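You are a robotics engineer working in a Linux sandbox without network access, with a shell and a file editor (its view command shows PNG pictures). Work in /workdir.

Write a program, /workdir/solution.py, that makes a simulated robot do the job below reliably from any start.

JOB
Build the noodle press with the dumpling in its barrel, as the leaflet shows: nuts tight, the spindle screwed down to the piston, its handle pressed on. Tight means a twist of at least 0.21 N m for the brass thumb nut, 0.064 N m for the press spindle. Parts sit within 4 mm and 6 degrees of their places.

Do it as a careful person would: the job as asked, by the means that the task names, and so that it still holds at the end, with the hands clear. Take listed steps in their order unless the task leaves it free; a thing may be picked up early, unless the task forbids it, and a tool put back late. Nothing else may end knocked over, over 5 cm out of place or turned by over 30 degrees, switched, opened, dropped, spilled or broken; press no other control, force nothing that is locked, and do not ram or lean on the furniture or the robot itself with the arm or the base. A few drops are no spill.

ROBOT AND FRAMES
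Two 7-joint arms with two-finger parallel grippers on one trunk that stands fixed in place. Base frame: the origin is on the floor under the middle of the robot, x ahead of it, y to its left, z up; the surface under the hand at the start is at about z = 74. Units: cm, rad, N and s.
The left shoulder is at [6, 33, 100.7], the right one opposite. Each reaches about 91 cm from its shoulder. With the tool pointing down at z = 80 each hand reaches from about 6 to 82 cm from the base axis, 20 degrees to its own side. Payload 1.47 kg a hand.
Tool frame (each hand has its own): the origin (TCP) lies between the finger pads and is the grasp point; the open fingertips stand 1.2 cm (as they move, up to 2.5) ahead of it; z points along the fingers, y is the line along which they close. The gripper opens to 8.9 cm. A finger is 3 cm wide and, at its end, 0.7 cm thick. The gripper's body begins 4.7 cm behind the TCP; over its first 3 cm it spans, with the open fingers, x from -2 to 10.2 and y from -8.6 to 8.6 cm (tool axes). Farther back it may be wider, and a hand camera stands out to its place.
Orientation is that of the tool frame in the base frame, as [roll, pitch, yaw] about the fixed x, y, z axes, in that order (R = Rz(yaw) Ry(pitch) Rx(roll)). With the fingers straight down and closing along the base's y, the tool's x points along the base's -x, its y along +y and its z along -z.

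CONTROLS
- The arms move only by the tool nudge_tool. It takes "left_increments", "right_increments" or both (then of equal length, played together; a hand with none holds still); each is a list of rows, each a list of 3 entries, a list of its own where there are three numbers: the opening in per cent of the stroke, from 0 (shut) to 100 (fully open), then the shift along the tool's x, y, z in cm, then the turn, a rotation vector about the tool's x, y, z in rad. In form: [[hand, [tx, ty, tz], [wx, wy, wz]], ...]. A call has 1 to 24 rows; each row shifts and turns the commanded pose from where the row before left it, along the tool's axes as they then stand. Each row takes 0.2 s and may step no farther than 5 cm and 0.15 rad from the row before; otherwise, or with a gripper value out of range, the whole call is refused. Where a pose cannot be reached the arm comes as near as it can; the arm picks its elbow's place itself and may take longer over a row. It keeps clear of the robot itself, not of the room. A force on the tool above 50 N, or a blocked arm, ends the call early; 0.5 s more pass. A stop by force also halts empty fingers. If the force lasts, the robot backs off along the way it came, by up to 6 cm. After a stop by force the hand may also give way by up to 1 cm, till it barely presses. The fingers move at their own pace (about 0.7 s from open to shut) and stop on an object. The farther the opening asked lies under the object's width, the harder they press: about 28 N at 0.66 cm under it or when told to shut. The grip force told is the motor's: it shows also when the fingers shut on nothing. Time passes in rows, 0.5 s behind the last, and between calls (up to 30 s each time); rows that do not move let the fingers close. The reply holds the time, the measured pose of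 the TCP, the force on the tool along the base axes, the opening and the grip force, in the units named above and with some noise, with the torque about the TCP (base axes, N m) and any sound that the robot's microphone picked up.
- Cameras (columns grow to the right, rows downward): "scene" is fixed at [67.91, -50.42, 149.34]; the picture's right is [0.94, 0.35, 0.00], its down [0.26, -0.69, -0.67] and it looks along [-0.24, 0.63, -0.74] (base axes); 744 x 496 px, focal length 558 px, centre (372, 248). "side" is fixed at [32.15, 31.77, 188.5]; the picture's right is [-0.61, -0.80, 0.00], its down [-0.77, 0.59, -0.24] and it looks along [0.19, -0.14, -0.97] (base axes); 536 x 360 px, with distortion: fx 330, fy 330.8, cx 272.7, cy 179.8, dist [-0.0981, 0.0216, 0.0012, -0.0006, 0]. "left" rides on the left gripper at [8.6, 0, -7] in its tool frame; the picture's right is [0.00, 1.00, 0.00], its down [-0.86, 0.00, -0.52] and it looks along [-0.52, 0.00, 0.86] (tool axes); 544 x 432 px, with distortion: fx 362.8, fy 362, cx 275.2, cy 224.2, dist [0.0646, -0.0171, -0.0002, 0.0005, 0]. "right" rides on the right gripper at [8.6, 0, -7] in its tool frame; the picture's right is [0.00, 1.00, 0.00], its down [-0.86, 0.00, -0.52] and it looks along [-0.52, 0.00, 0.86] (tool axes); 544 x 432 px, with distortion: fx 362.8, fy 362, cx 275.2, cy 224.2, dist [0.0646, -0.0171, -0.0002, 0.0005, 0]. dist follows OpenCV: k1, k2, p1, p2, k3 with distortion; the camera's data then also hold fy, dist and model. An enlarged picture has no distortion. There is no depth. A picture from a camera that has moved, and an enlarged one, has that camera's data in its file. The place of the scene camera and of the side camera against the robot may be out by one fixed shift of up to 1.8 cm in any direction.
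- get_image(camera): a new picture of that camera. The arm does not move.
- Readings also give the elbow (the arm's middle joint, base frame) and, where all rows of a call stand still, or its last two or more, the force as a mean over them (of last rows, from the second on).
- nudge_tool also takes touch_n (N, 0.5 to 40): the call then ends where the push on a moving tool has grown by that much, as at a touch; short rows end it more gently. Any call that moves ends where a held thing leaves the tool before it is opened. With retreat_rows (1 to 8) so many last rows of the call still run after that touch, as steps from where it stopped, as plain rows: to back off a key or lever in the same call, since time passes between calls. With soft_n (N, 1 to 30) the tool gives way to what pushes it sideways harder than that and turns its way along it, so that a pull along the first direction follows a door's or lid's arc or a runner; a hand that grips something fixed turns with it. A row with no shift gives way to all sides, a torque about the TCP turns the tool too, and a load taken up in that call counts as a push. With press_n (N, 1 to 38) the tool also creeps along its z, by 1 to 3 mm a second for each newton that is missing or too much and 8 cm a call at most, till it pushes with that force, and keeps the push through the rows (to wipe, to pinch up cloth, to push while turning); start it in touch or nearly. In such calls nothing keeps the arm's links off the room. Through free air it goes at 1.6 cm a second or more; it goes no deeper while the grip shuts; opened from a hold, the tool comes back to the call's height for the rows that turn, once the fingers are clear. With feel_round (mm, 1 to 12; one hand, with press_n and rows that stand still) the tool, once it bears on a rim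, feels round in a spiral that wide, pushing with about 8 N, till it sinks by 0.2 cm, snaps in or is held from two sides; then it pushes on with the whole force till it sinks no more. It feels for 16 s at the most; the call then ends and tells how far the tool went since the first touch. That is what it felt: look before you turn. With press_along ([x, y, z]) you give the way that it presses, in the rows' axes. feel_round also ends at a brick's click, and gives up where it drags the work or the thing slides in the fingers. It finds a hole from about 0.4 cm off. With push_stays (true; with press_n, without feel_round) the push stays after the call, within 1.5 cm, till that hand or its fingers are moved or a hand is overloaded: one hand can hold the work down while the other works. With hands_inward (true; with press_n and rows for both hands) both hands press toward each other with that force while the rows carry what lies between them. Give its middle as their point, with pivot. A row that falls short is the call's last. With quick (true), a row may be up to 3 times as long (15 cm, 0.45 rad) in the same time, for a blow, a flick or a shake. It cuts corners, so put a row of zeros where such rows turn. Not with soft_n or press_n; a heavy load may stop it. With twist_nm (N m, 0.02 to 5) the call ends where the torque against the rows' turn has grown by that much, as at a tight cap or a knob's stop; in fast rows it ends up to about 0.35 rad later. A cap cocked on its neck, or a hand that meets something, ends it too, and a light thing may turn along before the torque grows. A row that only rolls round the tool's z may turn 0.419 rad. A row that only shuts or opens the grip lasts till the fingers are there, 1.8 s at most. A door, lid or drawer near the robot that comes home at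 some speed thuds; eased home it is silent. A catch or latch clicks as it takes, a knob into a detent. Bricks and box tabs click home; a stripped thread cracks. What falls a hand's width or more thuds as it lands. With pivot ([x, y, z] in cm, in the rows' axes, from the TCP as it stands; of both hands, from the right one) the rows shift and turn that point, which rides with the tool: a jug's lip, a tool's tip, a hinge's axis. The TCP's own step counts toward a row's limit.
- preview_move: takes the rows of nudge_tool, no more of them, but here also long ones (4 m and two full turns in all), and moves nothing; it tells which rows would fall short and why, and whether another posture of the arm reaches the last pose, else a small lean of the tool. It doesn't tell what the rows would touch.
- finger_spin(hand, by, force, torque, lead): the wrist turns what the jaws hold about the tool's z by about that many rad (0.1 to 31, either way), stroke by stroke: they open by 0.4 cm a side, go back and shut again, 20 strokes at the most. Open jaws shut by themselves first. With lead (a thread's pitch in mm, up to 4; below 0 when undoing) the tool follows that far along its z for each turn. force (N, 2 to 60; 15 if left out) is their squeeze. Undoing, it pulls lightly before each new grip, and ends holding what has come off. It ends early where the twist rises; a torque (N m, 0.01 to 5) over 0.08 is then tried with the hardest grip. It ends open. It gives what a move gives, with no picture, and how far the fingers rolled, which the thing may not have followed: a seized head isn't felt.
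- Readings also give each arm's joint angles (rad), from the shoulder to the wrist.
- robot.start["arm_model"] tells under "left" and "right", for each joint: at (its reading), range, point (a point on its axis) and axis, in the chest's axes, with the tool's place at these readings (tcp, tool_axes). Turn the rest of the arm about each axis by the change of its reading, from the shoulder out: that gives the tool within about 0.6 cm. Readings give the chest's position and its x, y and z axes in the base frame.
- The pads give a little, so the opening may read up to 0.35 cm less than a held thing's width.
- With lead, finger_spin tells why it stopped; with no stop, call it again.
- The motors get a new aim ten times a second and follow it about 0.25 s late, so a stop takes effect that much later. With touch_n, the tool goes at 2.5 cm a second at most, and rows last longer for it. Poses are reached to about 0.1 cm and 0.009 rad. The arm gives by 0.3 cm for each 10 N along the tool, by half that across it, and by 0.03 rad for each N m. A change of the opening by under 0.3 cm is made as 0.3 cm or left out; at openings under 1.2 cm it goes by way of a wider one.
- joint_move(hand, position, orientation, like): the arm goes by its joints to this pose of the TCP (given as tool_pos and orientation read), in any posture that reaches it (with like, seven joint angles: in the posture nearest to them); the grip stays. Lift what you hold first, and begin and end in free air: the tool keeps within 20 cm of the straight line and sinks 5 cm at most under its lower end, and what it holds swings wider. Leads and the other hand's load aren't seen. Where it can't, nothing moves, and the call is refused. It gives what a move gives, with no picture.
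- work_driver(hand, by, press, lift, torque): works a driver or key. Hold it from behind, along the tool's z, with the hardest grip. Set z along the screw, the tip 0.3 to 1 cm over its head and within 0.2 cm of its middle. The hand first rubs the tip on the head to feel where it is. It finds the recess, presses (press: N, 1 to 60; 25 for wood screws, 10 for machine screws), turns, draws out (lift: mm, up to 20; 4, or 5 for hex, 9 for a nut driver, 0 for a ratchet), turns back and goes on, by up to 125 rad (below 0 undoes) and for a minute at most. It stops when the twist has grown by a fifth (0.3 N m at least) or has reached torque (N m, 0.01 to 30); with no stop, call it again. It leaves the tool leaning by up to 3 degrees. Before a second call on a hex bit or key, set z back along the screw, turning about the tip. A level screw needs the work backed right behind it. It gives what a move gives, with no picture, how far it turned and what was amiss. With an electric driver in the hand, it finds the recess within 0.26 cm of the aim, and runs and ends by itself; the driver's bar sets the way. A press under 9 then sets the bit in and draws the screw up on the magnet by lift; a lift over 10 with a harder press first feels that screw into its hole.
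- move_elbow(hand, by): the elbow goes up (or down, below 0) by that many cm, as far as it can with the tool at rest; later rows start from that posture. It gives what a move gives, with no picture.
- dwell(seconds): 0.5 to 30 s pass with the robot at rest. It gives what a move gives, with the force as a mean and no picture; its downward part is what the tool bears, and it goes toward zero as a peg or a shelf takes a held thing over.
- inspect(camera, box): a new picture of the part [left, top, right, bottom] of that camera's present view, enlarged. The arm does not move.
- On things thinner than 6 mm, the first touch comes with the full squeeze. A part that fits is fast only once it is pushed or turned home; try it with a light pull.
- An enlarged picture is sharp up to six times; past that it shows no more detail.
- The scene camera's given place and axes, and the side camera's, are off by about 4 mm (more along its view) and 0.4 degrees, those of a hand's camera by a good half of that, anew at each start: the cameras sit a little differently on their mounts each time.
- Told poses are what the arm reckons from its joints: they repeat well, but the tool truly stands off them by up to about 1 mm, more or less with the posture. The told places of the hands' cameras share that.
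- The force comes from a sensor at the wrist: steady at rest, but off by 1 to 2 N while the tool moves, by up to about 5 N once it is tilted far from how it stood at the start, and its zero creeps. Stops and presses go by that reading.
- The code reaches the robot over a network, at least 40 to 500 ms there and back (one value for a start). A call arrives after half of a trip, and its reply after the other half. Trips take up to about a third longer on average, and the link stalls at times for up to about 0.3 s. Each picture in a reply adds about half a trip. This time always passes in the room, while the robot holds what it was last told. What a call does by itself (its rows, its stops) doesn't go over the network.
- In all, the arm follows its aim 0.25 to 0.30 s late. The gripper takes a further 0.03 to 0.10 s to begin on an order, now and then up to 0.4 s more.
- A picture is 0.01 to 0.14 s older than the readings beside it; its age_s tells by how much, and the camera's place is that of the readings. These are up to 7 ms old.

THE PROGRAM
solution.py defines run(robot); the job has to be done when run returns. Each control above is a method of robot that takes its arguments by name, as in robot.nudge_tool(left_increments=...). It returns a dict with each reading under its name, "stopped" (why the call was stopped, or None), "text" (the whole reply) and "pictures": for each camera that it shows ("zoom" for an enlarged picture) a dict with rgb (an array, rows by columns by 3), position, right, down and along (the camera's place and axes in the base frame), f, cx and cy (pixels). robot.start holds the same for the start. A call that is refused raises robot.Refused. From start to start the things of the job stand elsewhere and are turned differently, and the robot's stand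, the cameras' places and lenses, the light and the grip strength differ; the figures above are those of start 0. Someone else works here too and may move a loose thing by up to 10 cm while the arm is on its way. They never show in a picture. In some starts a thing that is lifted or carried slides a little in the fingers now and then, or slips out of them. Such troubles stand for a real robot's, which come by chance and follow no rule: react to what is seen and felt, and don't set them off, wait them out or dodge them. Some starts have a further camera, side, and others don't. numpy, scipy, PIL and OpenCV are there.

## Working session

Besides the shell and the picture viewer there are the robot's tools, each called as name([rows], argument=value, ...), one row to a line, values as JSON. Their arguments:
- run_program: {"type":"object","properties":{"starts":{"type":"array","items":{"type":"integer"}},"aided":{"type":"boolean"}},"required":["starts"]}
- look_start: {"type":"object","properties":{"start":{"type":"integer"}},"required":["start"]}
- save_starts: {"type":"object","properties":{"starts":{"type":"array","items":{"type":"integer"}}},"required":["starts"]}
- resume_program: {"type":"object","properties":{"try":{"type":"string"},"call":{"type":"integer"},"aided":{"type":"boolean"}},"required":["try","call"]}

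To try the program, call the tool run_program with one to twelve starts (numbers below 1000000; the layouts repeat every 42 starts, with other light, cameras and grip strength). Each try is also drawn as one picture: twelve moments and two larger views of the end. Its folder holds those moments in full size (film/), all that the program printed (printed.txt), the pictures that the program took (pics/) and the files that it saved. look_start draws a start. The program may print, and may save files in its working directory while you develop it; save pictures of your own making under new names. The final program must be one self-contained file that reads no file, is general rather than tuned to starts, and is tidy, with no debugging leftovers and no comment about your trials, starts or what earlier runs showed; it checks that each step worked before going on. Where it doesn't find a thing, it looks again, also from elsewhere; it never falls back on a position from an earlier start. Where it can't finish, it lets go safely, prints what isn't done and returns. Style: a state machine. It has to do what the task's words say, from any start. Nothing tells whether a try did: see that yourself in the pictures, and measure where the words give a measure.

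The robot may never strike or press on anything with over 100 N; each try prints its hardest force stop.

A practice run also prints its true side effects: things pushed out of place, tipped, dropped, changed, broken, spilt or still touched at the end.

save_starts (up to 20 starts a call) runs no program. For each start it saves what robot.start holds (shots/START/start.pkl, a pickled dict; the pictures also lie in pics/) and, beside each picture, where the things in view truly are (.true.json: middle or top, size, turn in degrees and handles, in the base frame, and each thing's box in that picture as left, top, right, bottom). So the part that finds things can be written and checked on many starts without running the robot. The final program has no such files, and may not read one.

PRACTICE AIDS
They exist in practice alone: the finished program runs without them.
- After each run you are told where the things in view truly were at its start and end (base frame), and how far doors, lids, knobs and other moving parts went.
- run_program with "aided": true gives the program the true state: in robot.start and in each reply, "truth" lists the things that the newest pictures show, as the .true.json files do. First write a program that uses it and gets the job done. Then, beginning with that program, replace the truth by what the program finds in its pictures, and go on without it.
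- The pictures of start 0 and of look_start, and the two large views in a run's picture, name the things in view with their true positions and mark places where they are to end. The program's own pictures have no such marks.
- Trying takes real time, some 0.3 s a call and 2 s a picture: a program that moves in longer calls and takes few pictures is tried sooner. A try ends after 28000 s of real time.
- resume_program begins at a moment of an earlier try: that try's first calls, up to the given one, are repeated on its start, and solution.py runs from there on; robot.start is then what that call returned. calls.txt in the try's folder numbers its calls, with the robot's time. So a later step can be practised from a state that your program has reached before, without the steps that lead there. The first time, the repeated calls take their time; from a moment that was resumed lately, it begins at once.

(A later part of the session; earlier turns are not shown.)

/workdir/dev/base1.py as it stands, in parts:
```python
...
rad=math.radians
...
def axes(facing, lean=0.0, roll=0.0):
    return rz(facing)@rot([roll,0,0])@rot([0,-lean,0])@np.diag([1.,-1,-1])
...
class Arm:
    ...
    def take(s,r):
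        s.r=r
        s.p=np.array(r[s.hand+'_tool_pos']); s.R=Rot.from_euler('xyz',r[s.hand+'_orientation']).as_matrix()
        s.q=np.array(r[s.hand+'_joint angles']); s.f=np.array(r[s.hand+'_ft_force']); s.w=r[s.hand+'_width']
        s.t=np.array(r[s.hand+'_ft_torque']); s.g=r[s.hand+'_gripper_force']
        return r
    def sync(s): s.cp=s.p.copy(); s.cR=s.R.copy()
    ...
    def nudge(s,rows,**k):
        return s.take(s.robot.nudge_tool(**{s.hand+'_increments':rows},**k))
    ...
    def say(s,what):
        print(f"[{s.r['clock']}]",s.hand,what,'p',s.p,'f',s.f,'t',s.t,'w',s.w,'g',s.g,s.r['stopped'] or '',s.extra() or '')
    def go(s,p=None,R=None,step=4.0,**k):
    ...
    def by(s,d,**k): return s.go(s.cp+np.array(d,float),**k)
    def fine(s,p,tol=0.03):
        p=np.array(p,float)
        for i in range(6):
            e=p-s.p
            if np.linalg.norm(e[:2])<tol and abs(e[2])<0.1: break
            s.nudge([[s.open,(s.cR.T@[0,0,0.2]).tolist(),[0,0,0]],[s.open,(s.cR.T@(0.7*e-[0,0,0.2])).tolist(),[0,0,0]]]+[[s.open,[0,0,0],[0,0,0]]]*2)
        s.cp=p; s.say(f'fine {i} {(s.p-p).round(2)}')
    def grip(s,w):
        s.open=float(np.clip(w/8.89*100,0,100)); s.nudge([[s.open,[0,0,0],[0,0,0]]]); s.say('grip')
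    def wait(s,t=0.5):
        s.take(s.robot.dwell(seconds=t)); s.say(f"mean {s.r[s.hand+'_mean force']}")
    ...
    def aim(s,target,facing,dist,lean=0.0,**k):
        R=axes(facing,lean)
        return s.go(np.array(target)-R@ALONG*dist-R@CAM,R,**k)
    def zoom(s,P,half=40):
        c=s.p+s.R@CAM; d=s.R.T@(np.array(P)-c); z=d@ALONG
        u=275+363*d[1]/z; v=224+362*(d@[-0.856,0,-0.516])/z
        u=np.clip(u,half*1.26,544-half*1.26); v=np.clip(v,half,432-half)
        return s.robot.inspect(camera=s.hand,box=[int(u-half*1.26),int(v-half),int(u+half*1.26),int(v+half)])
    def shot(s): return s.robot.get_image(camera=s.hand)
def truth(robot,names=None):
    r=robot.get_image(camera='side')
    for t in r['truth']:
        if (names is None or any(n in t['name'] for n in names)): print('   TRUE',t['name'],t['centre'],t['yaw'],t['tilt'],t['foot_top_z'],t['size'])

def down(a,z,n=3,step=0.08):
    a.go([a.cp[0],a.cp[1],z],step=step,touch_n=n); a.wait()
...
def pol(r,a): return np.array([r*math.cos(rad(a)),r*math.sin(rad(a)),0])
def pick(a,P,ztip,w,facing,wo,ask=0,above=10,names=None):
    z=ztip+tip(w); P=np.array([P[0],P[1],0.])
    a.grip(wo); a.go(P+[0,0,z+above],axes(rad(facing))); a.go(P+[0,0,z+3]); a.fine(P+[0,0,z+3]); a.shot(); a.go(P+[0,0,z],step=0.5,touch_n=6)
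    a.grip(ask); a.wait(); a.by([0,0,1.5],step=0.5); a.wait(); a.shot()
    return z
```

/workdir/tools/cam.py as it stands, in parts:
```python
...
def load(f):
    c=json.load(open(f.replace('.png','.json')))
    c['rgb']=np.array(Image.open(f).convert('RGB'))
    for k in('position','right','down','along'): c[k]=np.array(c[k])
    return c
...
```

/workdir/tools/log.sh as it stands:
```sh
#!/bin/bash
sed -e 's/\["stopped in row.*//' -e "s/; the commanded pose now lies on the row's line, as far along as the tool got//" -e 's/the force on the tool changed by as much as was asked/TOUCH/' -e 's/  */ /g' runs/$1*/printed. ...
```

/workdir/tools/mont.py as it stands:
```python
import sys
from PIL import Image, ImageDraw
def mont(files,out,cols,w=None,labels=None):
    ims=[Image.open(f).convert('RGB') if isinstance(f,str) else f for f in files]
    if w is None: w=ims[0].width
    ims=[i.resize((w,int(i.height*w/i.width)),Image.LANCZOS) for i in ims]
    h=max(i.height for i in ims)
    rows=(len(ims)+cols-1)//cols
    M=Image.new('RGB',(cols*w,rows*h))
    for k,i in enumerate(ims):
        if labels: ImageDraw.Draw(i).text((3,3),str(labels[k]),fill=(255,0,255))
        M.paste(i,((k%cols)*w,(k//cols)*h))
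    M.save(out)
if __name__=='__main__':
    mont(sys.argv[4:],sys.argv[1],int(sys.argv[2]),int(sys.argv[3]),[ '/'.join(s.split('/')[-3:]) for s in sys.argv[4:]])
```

```bash
cd /workdir; cat > tools/lay.py <<'EOF'
import json,numpy as np,glob
for n in range(42):
    T={}
    for f in glob.glob(f'shots/{n}/pics/*.true.json'):
        d=json.load(open(f)); d=d if isinstance(d,list) else d.get('things',d)
        for t in d: T.setdefault(t['name'],{})[tuple(t['centre'])]=t
    g=lambda k:[v for kk in T if k in kk for v in T[kk].values()]
    F=np.array(g('foot')[0]['centre'][:2]); B=np.array(g('barrel')[0]['centre'][:2]) if g('barrel') else F*np.nan
    Y=np.array(g('yoke')[0]['centre'][:2])-[1.8,0] if g('yoke') else F*np.nan
    l=np.array([6,33]);r=np.array([6,-33]);N=np.linalg.norm
    far=F+[7.2,0]; S=B+[9.5,0]
    print(n,'foot',F,g('foot')[0]['yaw'],'bar',(B-F).round(1),g('barrel')[0]['yaw'] if g('barrel') else '','| L: foot %.0f far %.0f yoke %.0f spindle %.0f sl3 %.0f| R: foot %.0f far %.0f l120 %.0f spindle %.0f leg1 %.0f'%(N(F-l),N(far-l),N(Y-l),N(S-l),N(B+[0,9.5]-l),N(F-r),N(far-r),N(F+[-3.6,6.2]-r),N(S-r),N(S+[0,24.5]-r)))
EOF
python3 tools/lay.py
```

```text
0 foot [61.2 25. ] -90.0 bar [  1.5 -43. ] -90.0 | L: foot 56 far 63 yoke 69 spindle 84 sl3 70| R: foot 80 far 85 l120 82 spindle 68 leg1 77
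1 foot [56.2 10. ] -90.0 bar [  1.5 -43. ] -90.0 | L: foot 55 far 62 yoke 57 spindle 90 sl3 77| R: foot 66 far 72 l120 68 spindle 61 leg1 66
2 foot [61.2 15. ] -90.0 bar [  1.5 -43. ] -90.0 | L: foot 58 far 65 yoke 64 spindle 90 sl3 77| R: foot 73 far 79 l120 75 spindle 66 leg1 72
3 foot [61.2 25. ] -90.0 bar [  1.3 -43.1] -91.0 | L: foot 56 far 63 yoke 68 spindle 83 sl3 70| R: foot 80 far 85 l120 82 spindle 68 leg1 77
4 foot [51.2 25. ] -90.0 bar [  1.5 -43. ] -90.0 | L: foot 46 far 53 yoke 60 spindle 76 sl3 62| R: foot 74 far 78 l120 76 spindle 58 leg1 69
5 foot [57.5 25.5] -89.0 bar [  0.3 -43. ] -88.0 | L: foot 52 far 59 yoke 64 spindle 79 sl3 66| R: foot 78 far 83 l120 81 spindle 63 leg1 73
6 foot [53.8 10.1] -92.0 bar [  3.9 -43.1] -90.0 | L: foot 53 far 60 yoke 58 spindle 90 sl3 77| R: foot 64 far 70 l120 66 spindle 61 leg1 66
7 foot [51.2 20. ] -90.0 bar [  1.5 -43. ] -90.0 | L: foot 47 far 54 yoke 57 spindle 79 sl3 66| R: foot 70 far 75 l120 72 spindle 57 leg1 66
8 foot [56.2 15. ] -90.0 bar [  1.5 -43. ] -90.0 | L: foot 53 far 60 yoke 59 spindle 86 sl3 73| R: foot 69 far 75 l120 71 spindle 61 leg1 68
9 foot [46.2 20. ] -90.0 bar [  1.5 -43. ] -90.0 | L: foot 42 far 49 yoke 52 spindle 76 sl3 62| R: foot 67 far 71 l120 70 spindle 52 leg1 62
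10 foot [50.3 25.1] -93.0 bar [  2.4 -43.1] -90.0 | L: foot 45 far 52 yoke 60 spindle 76 sl3 62| R: foot 73 far 78 l120 76 spindle 58 leg1 69
11 foot [55.  10.1] -88.0 bar [  2.7 -43.1] -90.0 | L: foot 54 far 61 yoke 58 spindle 90 sl3 77| R: foot 65 far 71 l120 67 spindle 61 leg1 66
12 foot [51.2 15. ] -90.0 bar [  1.5 -43. ] -90.0 | L: foot 49 far 55 yoke 56 spindle 83 sl3 70| R: foot 66 far 71 l120 68 spindle 56 leg1 63
13 foot [55.5 24.9] -87.0 bar [  2.2 -42.9] -90.0 | L: foot 50 far 57 yoke 64 spindle 80 sl3 66| R: foot 76 far 81 l120 79 spindle 63 leg1 73
14 foot [56.2 15. ] -90.0 bar [  1.5 -43. ] -90.0 | L: foot 53 far 60 yoke 59 spindle 86 sl3 73| R: foot 69 far 75 l120 71 spindle 61 leg1 68
15 foot [61.2 15.1] -89.0 bar [  1.5 -43.1] -90.0 | L: foot 58 far 65 yoke 64 spindle 90 sl3 77| R: foot 73 far 79 l120 75 spindle 66 leg1 72
16 foot [59.1 20.2] -91.0 bar [  3.6 -43.2] -90.0 | L: foot 55 far 62 yoke 66 spindle 87 sl3 73| R: foot 75 far 80 l120 77 spindle 67 leg1 75
17 foot [55.6 10.1] -87.0 bar [  2.1 -43.1] -90.0 | L: foot 55 far 61 yoke 58 spindle 90 sl3 77| R: foot 66 far 71 l120 67 spindle 61 leg1 66
18 foot [61.2 20. ] -90.0 bar [  1.5 -43. ] -90.0 | L: foot 57 far 64 yoke 65 spindle 87 sl3 73| R: foot 77 far 82 l120 79 spindle 67 leg1 75
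19 foot [45.4 24.6] -90.0 bar [  2.3 -42.6] -90.0 | L: foot 40 far 47 yoke 55 spindle 72 sl3 59| R: foot 70 far 74 l120 73 spindle 53 leg1 65
20 foot [48.7 20.3] -88.0 bar [  4.  -43.3] -90.0 | L: foot 45 far 51 yoke 57 spindle 79 sl3 66| R: foot 68 far 73 l120 71 spindle 57 leg1 66
21 foot [51.2 15. ] -90.0 bar [  1.5 -43. ] -90.0 | L: foot 49 far 55 yoke 55 spindle 83 sl3 70| R: foot 66 far 71 l120 68 spindle 56 leg1 63
22 foot [56.2 15. ] -90.0 bar [  1.5 -43. ] -90.0 | L: foot 53 far 60 yoke 59 spindle 86 sl3 73| R: foot 69 far 75 l120 71 spindle 61 leg1 68
23 foot [61.3 15.2] -91.0 bar [  1.9 -43.5] -87.0 | L: foot 58 far 65 yoke 64 spindle 91 sl3 77| R: foot 73 far 79 l120 75 spindle 67 leg1 73
24 foot [60.4 20.5] -90.0 bar [  2.3 -43.5] -90.0 | L: foot 56 far 63 yoke 66 spindle 87 sl3 73| R: foot 76 far 82 l120 78 spindle 67 leg1 75
25 foot [66.2 10. ] -90.0 bar [  1.5 -43. ] -90.0 | L: foot 64 far 71 yoke 68 spindle 97 sl3 84| R: foot 74 far 80 l120 75 spindle 71 leg1 75
26 foot [51.2 25. ] -90.0 bar [  1.5 -43. ] -90.0 | L: foot 46 far 53 yoke 60 spindle 76 sl3 62| R: foot 74 far 78 l120 76 spindle 58 leg1 69
27 foot [61.2 15. ] -90.0 bar [  1.5 -43. ] -90.0 | L: foot 58 far 65 yoke 63 spindle 90 sl3 77| R: foot 73 far 79 l120 75 spindle 66 leg1 72
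28 foot [46.2 15. ] -90.0 bar [  1.5 -43. ] -90.0 | L: foot 44 far 51 yoke 50 spindle 80 sl3 66| R: foot 63 far 67 l120 65 spindle 51 leg1 59
29 foot [56.2 10. ] -90.0 bar [  1.5 -43. ] -90.0 | L: foot 55 far 62 yoke 57 spindle 90 sl3 77| R: foot 66 far 72 l120 68 spindle 61 leg1 66
30 foot [47.4 25.4] -91.0 bar [  0.3 -43.4] -90.0 | L: foot 42 far 49 yoke 56 spindle 72 sl3 59| R: foot 72 far 76 l120 75 spindle 53 leg1 65
31 foot [51.1 10. ] -87.0 bar [  1.6 -43. ] -90.0 | L: foot 51 far 57 yoke 52 spindle 87 sl3 73| R: foot 62 far 68 l120 64 spindle 56 leg1 61
32 foot [51.2 30. ] -90.0 bar [  1.5 -43. ] -90.0 | L: foot 45 far 52 yoke 61 spindle 73 sl3 59| R: foot 78 far 82 l120 81 spindle 60 leg1 72
33 foot [46.2 10. ] -90.0 bar [  1.5 -43. ] -90.0 | L: foot 46 far 53 yoke 47 spindle 84 sl3 70| R: foot 59 far 64 l120 61 spindle 51 leg1 57
34 foot [66.2 10. ] -90.0 bar [  1.5 -43. ] -90.0 | L: foot 64 far 71 yoke 66 spindle 97 sl3 84| R: foot 74 far 80 l120 75 spindle 71 leg1 75
35 foot [45.8 24.5] -89.0 bar [  1.9 -42.5] -90.0 | L: foot 41 far 48 yoke 55 spindle 72 sl3 59| R: foot 70 far 74 l120 73 spindle 53 leg1 65
36 foot [49.6 15.2] -90.0 bar [  3.1 -43.2] -90.0 | L: foot 47 far 54 yoke 55 spindle 83 sl3 70| R: foot 65 far 70 l120 68 spindle 56 leg1 63
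37 foot [56.2 30. ] -90.0 bar [  1.3 -42.7] -90.0 | L: foot 50 far 57 yoke 66 spindle 76 sl3 63| R: foot 81 far 85 l120 83 spindle 64 leg1 76
38 foot [61.2 25. ] -90.0 bar [  1.3 -43.2] -88.0 | L: foot 56 far 63 yoke 67 spindle 84 sl3 70| R: foot 80 far 85 l120 82 spindle 68 leg1 77
39 foot [61.2 15. ] -90.0 bar [  1.5 -43. ] -90.0 | L: foot 58 far 65 yoke 64 spindle 90 sl3 77| R: foot 73 far 79 l120 75 spindle 66 leg1 72
40 foot [46.2 15. ] -90.0 bar [  1.5 -43. ] -90.0 | L: foot 44 far 51 yoke 50 spindle 80 sl3 66| R: foot 63 far 67 l120 65 spindle 51 leg1 59
41 foot [56.2 25. ] -90.0 bar [  1.5 -43. ] -90.0 | L: foot 51 far 58 yoke 64 spindle 80 sl3 66| R: foot 77 far 82 l120 79 spindle 63 leg1 73
```

```bash
cd /workdir; tail -1 runs/020_start0/calls.txt; cat >> dev/base1.py <<'EOF'
def spin(a,**k):
    a.take(a.robot.finger_spin(hand=a.hand,**k)); a.sync(); a.open=a.w/8.89*100; a.say(f'spin {k} q {a.q.round(2)}')
EOF
cat > dev/t12.py <<'EOF'
def run(robot):
    L=Arm(robot,'left'); Q=Arm(robot,'right')
    F=np.array([61.2,25,0])
    L.shot(); L.by([0,0,5]); L.shot()
    for y,ang in ((-1,120),(-8.5,0)):
        P=np.array([47.2,y,0])
        L.go([50,8,102],axes(rad(-40)))
        z=pick(L,P,74.7,2.8,-40,4.5)
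        T=F+pol(7.2,ang)
        L.go(P+[0,0,101]); L.go(T+[0,0,101],axes(rad(60))); L.go(T+[0,0,z+95.4-74.4+0.5])
        down(L,z+94.4-74.4)
        spin(L,by=31,lead=1.25,torque=0.3,force=15)
        if not L.r['stopped']: spin(L,by=31,lead=1.25,torque=0.3,force=15)
        truth(robot,['nut']); L.shot(); L.by([0,0,5])
    L.go([45,45,105],axes(rad(60)))
    P=np.array([72.2,-18,0]); R=axes(rad(15),rad(45))
    Q.grip(4.5); Q.go([55,-20,100],R)
    Q.aim(P+[0,0,79],rad(15),22,rad(70)); Q.zoom(P+[0,0,79],110)
    G=P+[0,0,81.0]
    Q.go(G-R[:,2]*7,R); Q.go(G-R[:,2]*1.0,step=1); Q.shot(); Q.grip(0); off=R.T@(G-Q.p)
    Q.by([0,0,4],step=1); Q.wait(); Q.shot(); truth(robot,['spindle']); Q.by([0,0,20])
    R=axes(rad(60),rad(45))
    Q.go(F+[0,0,95.5+6.6+2]-R@off,R); Q.go(F+[0,0,95.5+6.6+0.5]-R@off); Q.fine(Q.cp); Q.shot()
    L.aim(F+[0,0,97],rad(-70),22,rad(55)); L.zoom(F+[0,0,98],110)
    down(Q,Q.cp[2]-2.5); truth(robot,['spindle']); L.zoom(F+[0,0,98],110)
EOF
cat dev/base1.py dev/t12.py > solution.py
```

```text
544 879.0 s get_image
```

resume_program(try="020_start0", call=544, aided=true)

```text
start 0: the program ran to its end; ended at 1239 s after 84 calls; force stops 0; side effects: press spindle is still touched; picture: runs/021_start0/film.png
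truly, at the start (base frame, cm): cast iron press foot middle [61.2, 25.0, 75.6], turned -90.0 degrees; catch dish middle [49.5, 48.2, 75.2], turned -94.0 degrees; three-cornered plate middle [52.4, 68.5, 74.8], turned -94.0 degrees; three-armed yoke middle [67.8, 67.3, 75.4], turned -94.0 degrees; press leg middle [72.2, 6.5, 84.4], turned -90.0 degrees; brass sleeve middle [62.7, 6.5, 79.1], turned -90.0 degrees; press leg middle [72.2, -1.0, 84.4], turned -90.0 degrees; brass sleeve middle [62.7, -1.0, 79.1], turned -90.0 degrees; press leg middle [72.2, -8.5, 84.4], turned -90.0 degrees; brass sleeve middle [62.7, -8.5, 79.1], turned -90.0 degrees; holed die cup middle [60.4, 46.3, 75.6], turned -94.0 degrees; press barrel middle [62.7, -18.0, 77.5], turned -90.0 degrees; rice dumpling middle [48.7, -18.0, 76.1], turned -90.0 degrees; press piston middle [54.2, -8.5, 77.0], turned -90.0 degrees; brass thumb nut middle [47.2, 6.5, 75.1], turned -90.0 degrees; brass thumb nut middle [47.2, -1.0, 75.1], turned -90.0 degrees
truly, at the end (base frame, cm): cast iron press foot middle [61.2, 25.0, 75.6], turned -90.0 degrees; catch dish middle [61.1, 25.1, 76.2], turned -96.0 degrees; three-cornered plate middle [63.0, 25.1, 83.6], turned -90.0 degrees; three-armed yoke middle [63.0, 25.0, 94.5], turned -90.0 degrees; press leg middle [57.6, 18.8, 85.4], turned -32.0 degrees; brass sleeve middle [68.3, 25.0, 88.7], turned -31.0 degrees; press leg middle [57.6, 31.3, 85.4], turned -62.0 degrees; brass sleeve middle [57.6, 31.2, 88.7], turned -50.0 degrees; press leg middle [68.4, 25.0, 85.4], turned -92.0 degrees; brass sleeve middle [57.5, 18.8, 88.7], turned -50.0 degrees; holed die cup middle [61.2, 25.0, 84.4], turned -94.0 degrees; press barrel middle [61.2, 25.0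, 86.7], turned -90.0 degrees; press piston middle [61.2, 25.0, 89.6], turned -90.0 degrees; brass thumb nut middle [57.6, 18.8, 95.0], turned -116.0 degrees; brass thumb nut middle [57.6, 31.3, 95.0], turned 154.0 degrees; brass thumb nut middle [68.4, 25.0, 95.0], turned 134.0 degrees
.15 -0.13] p [ 62.34 -20.63  85.68] f [0.2 0.  1.2] t [-0.05  0.15  0.  ] w 4.45 g 0.0  
[1204.9] right go err [-0.11 -0.02 -0.07] [ 0.003  0.001 -0.004] q [ 0.06  0.45  0.18  2.22  0.07 -0.31 -0.15] p [ 67.31 -19.3   85.88] f [-0.1 -0.3  1.3] t [-0.01  0.09  0.02] w 4.45 g 0.1  
[1206.8] right go err [-0.05 -0.04 -0.06] [ 0.003  0.001 -0.004] q [ 0.11  0.66  0.14  2.02  0.07 -0.32 -0.17] p [ 71.47 -18.22  81.65] f [-0.1 -0.4  1.2] t [0.   0.07 0.02] w 4.45 g 0.1  
[1208.2] right grip p [ 71.42 -18.19  81.61] f [-0.4 -0.1  1. ] t [-0.01  0.02  0.01] w 2.89 g 27.5  
[1209.6] right go err [-0.07 -0.02 -0.01] [ 0.003  0.001 -0.004] q [ 0.11  0.55  0.13  2.04  0.08 -0.23 -0.16] p [ 71.45 -18.2   85.7 ] f [-0.2 -0.3 -0.1] t [0.   0.09 0.02] w 2.89 g 28.3  
[1210.7] right mean [-0.09, -0.38, -0.23] p [ 71.45 -18.2   85.65] f [ 0.  -0.4 -0.2] t [0.02 0.1  0.04] w 2.89 g 27.6  
   TRUE press spindle [72.2, -18.0, 82.7] -90.0 0 [78.5, 87.0] [3.0, 3.0, 8.5]
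[1213.5] right go err [-0.12  0.1  -0.04] [ 0.002  0.001 -0.004] q [ 0.14  0.2   0.08  1.91  0.06  0.26 -0.1 ] p [ 71.4  -18.08 105.67] f [ 0.1  0.  -0.1] t [-0.02  0.11  0.01] w 2.89 g 27.7  
[1217.1] right go err [-0.03 -0.03  0.06] [-0.002 -0.    -0.001] q [ 0.52  0.68  0.39  1.25 -0.03  0.49 -0.3 ] p [ 60.75  24.28 104.77] f [ 0.   0.  -0.3] t [-0.1   0.03 -0.01] w 2.89 g 28.1  
[1218.7] right go err [-0.04  0.01 -0.1 ] [-0.    -0.    -0.001] q [ 0.52  0.69  0.39  1.28 -0.03  0.45 -0.3 ] p [ 60.74  24.32 103.11] f [ 0.1 -0.1 -0.3] t [-0.09  0.05  0.01] w 2.89 g 27.2  
[1227.2] right fine 5 [-0.01  0.03  0.  ] p [ 60.77  24.34 103.21] f [ 0.4 -0.6 -0.4] t [-0.04  0.07  0.07] w 2.89 g 28.0  
[1232.8] left go err [-0.01  0.1   0.07] [ 0.003 -0.002  0.001] q [ 0.18  0.1  -0.57  1.91  1.04  1.38 -1.95] p [ 58.41  32.72 106.11] f [ 2.4  0.5 -1.5] t [-0.22  0.13 -0.32] w 4.14 g 0.1  
[1237.9] right go err [-0.02 -0.    0.76] [-0.    -0.    -0.001] q [ 0.51  0.7   0.39  1.31 -0.03  0.41 -0.31] p [ 60.76  24.31 101.47] f [-0.8 -1.5  0.9] t [-0.11  0.09  0.01] w 2.89 g 28.5 stopped in row 21 (right hand): the force on the tool changed by as much as was asked; the commanded pose now lies on the row's line, as far along as the tool got ["stopped in row 21 (right hand): the force on the tool changed by as much as was asked; the commanded pose now lies on the row's line, as far along as the tool got"]
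[1239.0] right mean [-0.65, -1.44, 1.08] p [ 60.76  24.31 101.47] f [-0.7 -1.4  1.1] t [-0.12  0.09  0.03] w 2.89 g 27.9
```

```bash
cd /workdir; tools/log.sh 021 | cut -c1-240 | grep -v 'go err.*[0-9] $' | tail -42; python3 tools/mont.py v/a.png 4 450 $(ls runs/021_start0/pics/*.png | grep -v side | sort | tail -12); tail -2 runs/021_start0/calls.txt
```

```text
[882.7] left grip p [ 49.98 7.99 102.03] f [ 0.1 -0.1 -0.3] t [0.02 0.02 0. ] w 4.48 g 0.1 
[889.8] left fine 3 [0. 0.01 0.06] p [47.2 -0.99 80.23] f [ 0.3 -0.2 0.3] t [0.03 0.05 0. ] w 4.48 g 0.1 
[893.0] left grip p [47.23 -0.98 77.18] f [0.7 0. 0.2] t [0. 0.09 0. ] w 2.77 g 28.3 
[894.1] left mean [0.49, -0.01, 0.28] p [47.23 -0.98 77.18] f [ 0.3 -0.1 0.1] t [0.02 0.04 0.01] w 2.77 g 27.1 
[896.4] left mean [0.33, 0.1, -0.53] p [47.22 -1. 78.67] f [ 0.3 0.1 -0.6] t [0. 0.04 0.01] w 2.77 g 28.1 
[906.1] left go err [0.01 0.02 0.69] [-0. -0. 0.005] q [ 0.07 0.15 -0.04 1.83 0. 1.17 1.07] p [57.61 31.26 97.86] f [-0.1 0.2 0.7] t [-0.01 0.03 0. ] w 2.77 g 27.7 stopped in row 15 (left hand): TOUCH 
[907.3] left mean [-0.21, 0.17, 0.47] p [57.61 31.26 97.86] f [-0.1 0.1 0.4] t [0.02 0.04 0. ] w 2.77 g 28.2 
[969.7] left spin {'by': 31, 'lead': 1.25, 'torque': 0.3, 'force': 15} q [-0.14 0.14 0.18 1.85 -0.01 1.14 -2.77] p [57.59 31.32 97.41] f [0.5 0.2 0. ] t [-0.01 0.08 0.01] w 4.14 g 0.1 ['fingers rolled: 19.548', 'strokes: 7']
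[1029.4] left spin {'by': 31, 'lead': 1.25, 'torque': 0.3, 'force': 15} q [-0.14 0.15 0.18 1.84 -0.03 1.15 -2.77] p [57.52 31.33 97.21] f [ 0.4 -0.3 -0.1] t [0.04 0.05 0. ] w 4.1 g 0.1 ['fingers rolled: 15.708', 'strokes: 6']
 TRUE brass thumb nut [57.6, 18.8, 95.0] -116.0 0 [94.3, 95.7] [2.8, 2.8, 1.4]
 TRUE brass thumb nut [57.5, 31.3, 95.0] 153.0 0 [94.3, 95.8] [2.8, 2.8, 1.4]
 TRUE brass thumb nut [47.2, -8.5, 75.1] -90.0 0 [74.4, 75.8] [2.8, 2.8, 1.4]
[1036.0] left grip p [ 50.02 8.04 102.03] f [0. 0.3 0.1] t [-0.04 0. 0. ] w 4.52 g 0.2 
[1049.1] left fine 5 [-0.01 -0.03 -0.04] p [47.19 -8.53 80.13] f [ 0.4 -0.1 0. ] t [0.02 0.06 0. ] w 4.52 g 0.0 
[1052.1] left grip p [47.13 -8.46 77.12] f [ 0.2 -0.2 0.1] t [ 0.04 -0.01 0. ] w 2.77 g 27.9 
[1053.2] left mean [0.24, -0.19, 0.26] p [47.13 -8.46 77.12] f [ 0.3 -0.1 0.2] t [0.04 0. 0.01] w 2.77 g 28.2 
[1055.5] left mean [0.24, -0.08, -0.37] p [47.17 -8.48 78.63] f [ 0.1 -0.1 -0.4] t [0.03 0.03 0. ] w 2.77 g 28.0 
[1064.8] left go err [-0.01 0. 0.58] [ 0.002 -0.002 0.004] q [ 0.15 0.57 -0.03 1.23 0.02 1.35 1.16] p [68.39 25. 97.75] f [-0.3 -0.7 0.4] t [0.03 0.06 0.01] w 2.74 g 27.8 stopped in row 12 (left hand): TOUCH 
[1066.0] left mean [-0.23, -0.66, 0.35] p [68.39 25.01 97.75] f [-0.2 -0.7 0.4] t [0. 0.06 0. ] w 2.74 g 27.6 
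[1128.8] left spin {'by': 31, 'lead': 1.25, 'torque': 0.3, 'force': 15} q [-0.22 0.62 0.53 1.24 -0.32 1.35 -2.85] p [68.42 24.96 97.48] f [0.3 0. 0. ] t [0.01 0.05 0. ] w 4.1 g 0.0 ['fingers rolled: 19.897', 'strokes: 7']
[1188.2] left spin {'by': 31, 'lead': 1.25, 'torque': 0.3, 'force': 15} q [-0.23 0.6 0.52 1.28 -0.28 1.32 -2.87] p [68.36 25.02 97.17] f [0.3 0.1 0.2] t [-0.01 0.05 0. ] w 4.1 g 0.1 ['fingers rolled: 15.708', 'strokes: 6']
 TRUE brass thumb nut [57.6, 18.8, 95.0] -116.0 0 [94.3, 95.7] [2.8, 2.8, 1.4]
 TRUE brass thumb nut [57.6, 31.3, 95.0] 154.0 0 [94.3, 95.7] [2.8, 2.8, 1.4]
 TRUE brass thumb nut [68.4, 25.0, 95.0] 134.0 0 [94.3, 95.7] [2.8, 2.8, 1.4]
[1198.1] right grip p [ 48.02 -24.97 103. ] f [-0.2 -0.9 0.7] t [ 0.12 -0.06 0. ] w 4.45 g 0.0 
[1208.2] right grip p [ 71.42 -18.19 81.61] f [-0.4 -0.1 1. ] t [-0.01 0.02 0.01] w 2.89 g 27.5 
[1210.7] right mean [-0.09, -0.38, -0.23] p [ 71.45 -18.2 85.65] f [ 0. -0.4 -0.2] t [0.02 0.1 0.04] w 2.89 g 27.6 
 TRUE press spindle [72.2, -18.0, 82.7] -90.0 0 [78.5, 87.0] [3.0, 3.0, 8.5]
[1227.2] right fine 5 [-0.01 0.03 0. ] p [ 60.77 24.34 103.21] f [ 0.4 -0.6 -0.4] t [-0.04 0.07 0.07] w 2.89 g 28.0 
[1237.9] right go err [-0.02 -0. 0.76] [-0. -0. -0.001] q [ 0.51 0.7 0.39 1.31 -0.03 0.41 -0.31] p [ 60.76 24.31 101.47] f [-0.8 -1.5 0.9] t [-0.11 0.09 0.01] w 2.89 g 28.5 stopped in row 21 (right hand): TOUCH 
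[1239.0] right mean [-0.65, -1.44, 1.08] p [ 60.76 24.31 101.47] f [-0.7 -1.4 1.1] t [-0.12 0.09 0.03] w 2.89 g 27.9 
627 1239.1 s get_image
628 1239.3 s inspect
```

View /workdir/v/a.png

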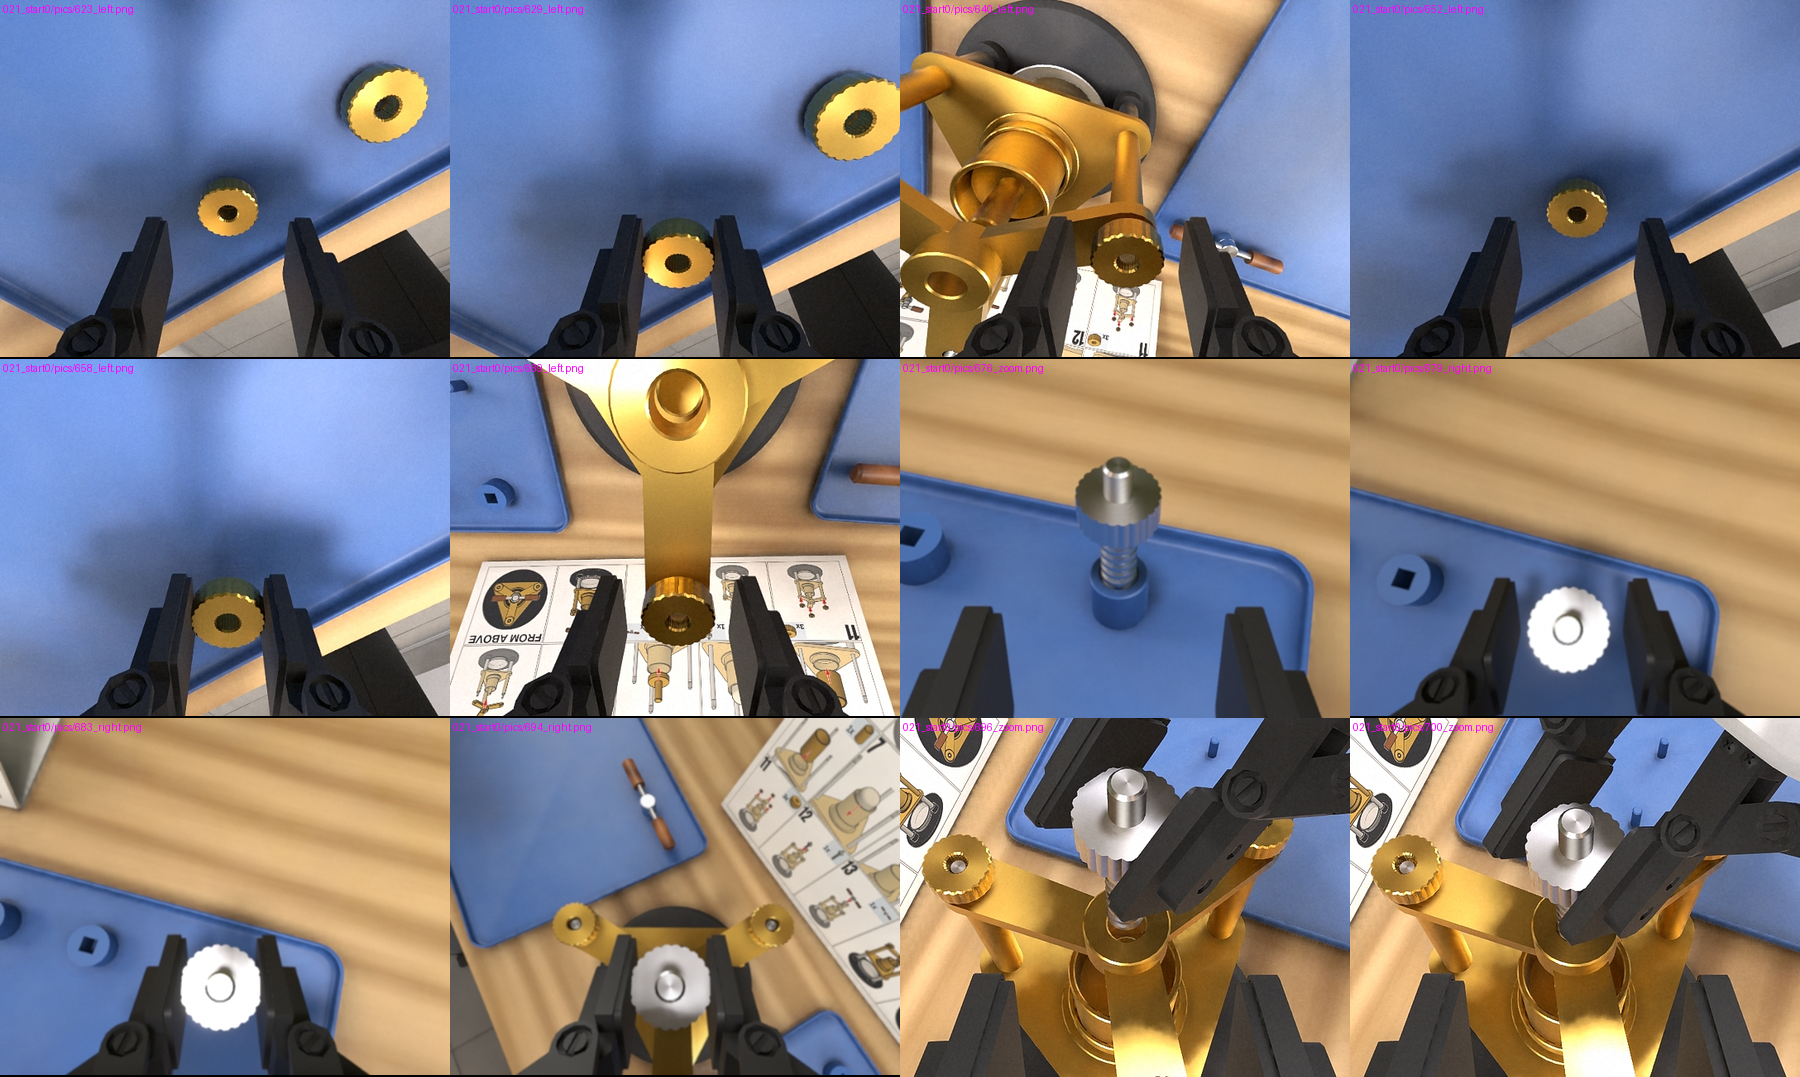

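```bash
cd /workdir; ls runs | tail -3; cat > dev/t13.py <<'EOF'
def run(robot):
    L=Arm(robot,'left'); Q=Arm(robot,'right')
    F=np.array([61.2,25,0])
    Q.grip(4.5); Q.wait(); L.zoom(F+[0,0,98],110); truth(robot,['spindle'])
    Q.by(-Q.cR[:,2]*7,step=2); Q.go([50,-20,108],axes(rad(35),rad(20))); L.zoom(F+[0,0,98],110); truth(robot,['spindle'])
    L.go([52,42,108],axes(rad(0)))
    L.aim(F+[0,0,97],rad(-30),20,rad(70)); L.zoom(F+[0,0,97],110)
    L.go([52,35,110],axes(rad(0)))
    for ang in (120,0):
        T=F+pol(7.2,ang)
        L.grip(4.1); L.go(T+[0,0,108],axes(rad(60 if ang else -10))); L.go(T+[0,0,99.0]); L.shot(); L.go(T+[0,0,97.1],step=0.3,touch_n=4)
        if ang==120:
            L.grip(0)
            for i in range(14):
                L.nudge([[0,[0,0,0],[0,0,0.1]]]*3,twist_nm=0.25); L.say('twist')
                if L.r['stopped']: break
            L.wait(); L.sync(); L.grip(4.1)
        L.go(T+[0,0,108])
    L.grip(4.3); L.go(F+[0,0,108],axes(rad(60))); L.go(F+[0,0,100.45+2.45],step=0.5,touch_n=4); L.shot()
    for i in range(3):
        spin(L,by=6.283,lead=3,torque=0.1,force=15); truth(robot,['spindle','piston']); L.shot()
EOF
cat dev/base1.py dev/t13.py > solution.py
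```

```text
019_start0
020_start0
021_start0
```

resume_program(try="021_start0", call=628, aided=true)

```text
start 0: the program ran to its end; ended at 1357 s after 41 calls; force stops 0; side effects: none; picture: runs/022_start0/film.png
truly, at the start (base frame, cm): cast iron press foot middle [61.2, 25.0, 75.6], turned -90.0 degrees; catch dish middle [49.5, 48.2, 75.2], turned -94.0 degrees; three-cornered plate middle [52.4, 68.5, 74.8], turned -94.0 degrees; three-armed yoke middle [67.8, 67.3, 75.4], turned -94.0 degrees; press leg middle [72.2, 6.5, 84.4], turned -90.0 degrees; brass sleeve middle [62.7, 6.5, 79.1], turned -90.0 degrees; press leg middle [72.2, -1.0, 84.4], turned -90.0 degrees; brass sleeve middle [62.7, -1.0, 79.1], turned -90.0 degrees; press leg middle [72.2, -8.5, 84.4], turned -90.0 degrees; brass sleeve middle [62.7, -8.5, 79.1], turned -90.0 degrees; holed die cup middle [60.4, 46.3, 75.6], turned -94.0 degrees; press barrel middle [62.7, -18.0, 77.5], turned -90.0 degrees; rice dumpling middle [48.7, -18.0, 76.1], turned -90.0 degrees; press piston middle [54.2, -8.5, 77.0], turned -90.0 degrees; brass thumb nut middle [47.2, 6.5, 75.1], turned -90.0 degrees; brass thumb nut middle [47.2, -1.0, 75.1], turned -90.0 degrees
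truly, at the end (base frame, cm): cast iron press foot middle [61.2, 25.0, 75.6], turned -90.0 degrees; catch dish middle [61.1, 25.1, 76.2], turned -96.0 degrees; three-cornered plate middle [63.0, 25.1, 83.6], turned -90.0 degrees; three-armed yoke middle [63.0, 25.0, 94.5], turned -90.0 degrees; press leg middle [57.6, 18.8, 85.4], turned -32.0 degrees; brass sleeve middle [68.4, 25.0, 88.7], turned -31.0 degrees; press leg middle [57.6, 31.3, 85.4], turned -61.0 degrees; brass sleeve middle [57.6, 31.2, 88.7], turned -50.0 degrees; press leg middle [68.4, 25.0, 85.4], turned -92.0 degrees; brass sleeve middle [57.5, 18.8, 88.7], turned -50.0 degrees; holed die cup middle [61.2, 25.0, 84.4], turned -94.0 degrees; press barrel middle [61.2, 24.9, 86.7], turned -90.0 degrees; press piston middle [61.2, 25.0, 89.6], turned -90.0 degrees; brass thumb nut middle [57.6, 18.8, 95.0], turned -116.0 degrees; brass thumb nut middle [57.6, 31.3, 95.0], turned 139.0 degrees; brass thumb nut middle [68.4, 25.0, 95.0], turned 135.0 degrees
09] f [ 0.8  1.7 -0.2] t [-0.03  0.1   0.11] w 4.07 g 0.3  
[1269.5] left go err [-0.07 -0.02 -0.02] [-0.002  0.     0.001] q [-0.    0.14  0.04  1.55 -0.    1.46  0.81] p [ 57.53  31.22 107.98] f [ 0.2 -0.3 -0.1] t [0.05 0.03 0.  ] w 4.07 g 0.0  
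[1270.3] left grip p [ 57.53  31.25 107.98] f [ 0.4 -0.2  0.2] t [0.03 0.05 0.  ] w 4.07 g 0.1  
[1272.5] left go err [-0.07 -0.02 -0.07] [0.004 0.001 0.003] q [ 0.05  0.67  0.16  0.77 -0.1   1.7  -0.01] p [ 68.33  24.98 107.93] f [ 0.3 -0.2 -0.4] t [0.04 0.03 0.  ] w 4.07 g 0.1  
[1273.8] left go err [-0.02 -0.01  0.02] [0.004 0.001 0.002] q [ 0.02  0.57  0.16  1.2  -0.09  1.38  0.  ] p [68.38 24.99 99.02] f [ 0.3 -0.5 -0.3] t [0.08 0.05 0.01] w 4.07 g 0.1  
[1276.0] left go err [-0.05  0.02  0.05] [0.004 0.001 0.002] q [ 0.02  0.57  0.16  1.25 -0.09  1.32  0.  ] p [68.35 25.02 97.15] f [ 0.1 -0.5  0. ] t [0.08 0.   0.  ] w 4.07 g 0.1  
[1277.3] left go err [ 0.01  0.01 -0.08] [-0.002  0.     0.   ] q [ 0.06  0.67  0.16  0.77 -0.1   1.7  -0.01] p [ 68.41  25.01 107.92] f [ 0.6  0.2 -0.4] t [-0.01  0.09  0.  ] w 4.07 g 0.0  
[1278.1] left grip p [ 68.37  25.02 108.02] f [ 0.3  0.2 -0.1] t [-0.02  0.05  0.01] w 4.41 g 0.0  
[1280.5] left go err [-0.04  0.05 -0.04] [-0.004  0.002  0.001] q [ 0.14  0.29 -0.    1.35  0.    1.5   1.19] p [ 61.16  25.05 107.96] f [-0.1 -0.1 -0.1] t [0.03 0.   0.  ] w 4.41 g 0.0  
[1283.4] left go err [0.04 0.04 0.01] [-0.004  0.002  0.003] q [ 0.15  0.27 -0.    1.52  0.    1.35  1.19] p [ 61.24  25.04 102.91] f [ 0.3 -0.2  0.2] t [0.04 0.06 0.  ] w 4.41 g 0.0  
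[1302.3] left spin {'by': 6.283, 'lead': 3, 'torque': 0.1, 'force': 15} q [-0.11  0.29  0.31  1.52 -0.09  1.35 -1.89] p [ 61.16  24.95 102.5 ] f [ 0.4 -0.2  0.3] t [0.04 0.05 0.01] w 4.45 g 0.0  ['fingers rolled: 6.283', 'strokes: 3']
   TRUE press piston [61.2, 25.0, 89.6] -90.0 0 [87.0, 92.2] [4.6, 4.6, 5.2]
[1329.5] left spin {'by': 6.283, 'lead': 3, 'torque': 0.1, 'force': 15} q [-0.1   0.29  0.29  1.52 -0.09  1.34 -1.89] p [ 61.2   24.97 102.19] f [ 0.   0.1 -0.2] t [-0.01  0.01  0.01] w 4.45 g 0.0  ['fingers rolled: 6.283', 'strokes: 3']
   TRUE press piston [61.2, 25.0, 89.6] -90.0 0 [87.0, 92.2] [4.6, 4.6, 5.2]
[1356.6] left spin {'by': 6.283, 'lead': 3, 'torque': 0.1, 'force': 15} q [-0.09  0.3   0.28  1.53 -0.08  1.34 -1.9 ] p [ 61.23  24.98 101.8 ] f [ 0.3  0.1 -0.2] t [-0.01  0.05  0.01] w 4.45 g 0.1  ['fingers rolled: 6.283', 'strokes: 3']
   TRUE press piston [61.2, 25.0, 89.6] -90.0 0 [87.0, 92.2] [4.6, 4.6, 5.2]
```

```bash
cd /workdir; N=$(ls runs | tail -1); tools/log.sh ${N:0:3} | cut -c1-240 | grep -v 'go err.*[0-9] $' | tail -52; python3 tools/mont.py v/a.png 4 450 $(ls runs/$N/pics/*.png | grep -v side | sort | tail -12); tail -2 runs/$N/calls.txt
```

```text
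[1240.4] right grip p [ 60.77 24.3 101.49] f [ 0.1 -0.3 1.6] t [-0.12 0.07 0.02] w 4.48 g 0.1 
[1241.5] right mean [0.03, -0.29, 1.7] p [ 60.76 24.3 101.47] f [ 0. -0.3 1.7] t [-0.11 0.07 0.03] w 4.48 g 0.2 
 TRUE press spindle [61.2, 25.0, 98.5] -45.0 0 [94.3, 102.8] [3.0, 3.0, 8.5]
 TRUE press spindle [61.2, 25.0, 98.5] -45.0 0 [94.3, 102.8] [3.0, 3.0, 8.5]
[1257.9] left grip p [ 52.03 35.03 110. ] f [ 0.3 -0.1 -0.4] t [0.02 0.04 0. ] w 4.1 g 0.1 
[1264.6] left grip p [57.55 31.26 97.11] f [ 0.5 -0.2 0.1] t [0.04 0.03 0. ] w 2.81 g 27.7 
[1266.1] left twist p [57.64 31.33 97.1 ] f [ 1. 0.2 -0.4] t [-0.09 0.14 0.06] w 2.81 g 27.7 stopped in row 3 (left hand): the torque grew by the amount asked; the commanded pose is now the measured one ['stopped in row 3 (left hand): the t
[1267.2] left mean [1.15, -0.05, -0.4] p [57.63 31.33 97.1 ] f [ 1. -0.2 -0.3] t [-0.06 0.1 0.06] w 2.81 g 27.8 
[1268.2] left grip p [57.64 31.39 97.09] f [ 0.8 1.7 -0.2] t [-0.03 0.1 0.11] w 4.07 g 0.3 
[1270.3] left grip p [ 57.53 31.25 107.98] f [ 0.4 -0.2 0.2] t [0.03 0.05 0. ] w 4.07 g 0.1 
[1278.1] left grip p [ 68.37 25.02 108.02] f [ 0.3 0.2 -0.1] t [-0.02 0.05 0.01] w 4.41 g 0.0 
[1302.3] left spin {'by': 6.283, 'lead': 3, 'torque': 0.1, 'force': 15} q [-0.11 0.29 0.31 1.52 -0.09 1.35 -1.89] p [ 61.16 24.95 102.5 ] f [ 0.4 -0.2 0.3] t [0.04 0.05 0.01] w 4.45 g 0.0 ['fingers rolled: 6.283', 'strokes: 3']
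 TRUE press piston [61.2, 25.0, 89.6] -90.0 0 [87.0, 92.2] [4.6, 4.6, 5.2]
[1329.5] left spin {'by': 6.283, 'lead': 3, 'torque': 0.1, 'force': 15} q [-0.1 0.29 0.29 1.52 -0.09 1.34 -1.89] p [ 61.2 24.97 102.19] f [ 0. 0.1 -0.2] t [-0.01 0.01 0.01] w 4.45 g 0.0 ['fingers rolled: 6.283', 'strokes: 3']
 TRUE press piston [61.2, 25.0, 89.6] -90.0 0 [87.0, 92.2] [4.6, 4.6, 5.2]
[1356.6] left spin {'by': 6.283, 'lead': 3, 'torque': 0.1, 'force': 15} q [-0.09 0.3 0.28 1.53 -0.08 1.34 -1.9 ] p [ 61.23 24.98 101.8 ] f [ 0.3 0.1 -0.2] t [-0.01 0.05 0.01] w 4.45 g 0.1 ['fingers rolled: 6.283', 'strokes: 3']
 TRUE press piston [61.2, 25.0, 89.6] -90.0 0 [87.0, 92.2] [4.6, 4.6, 5.2]
668 1356.7 s get_image
669 1356.9 s get_image
```

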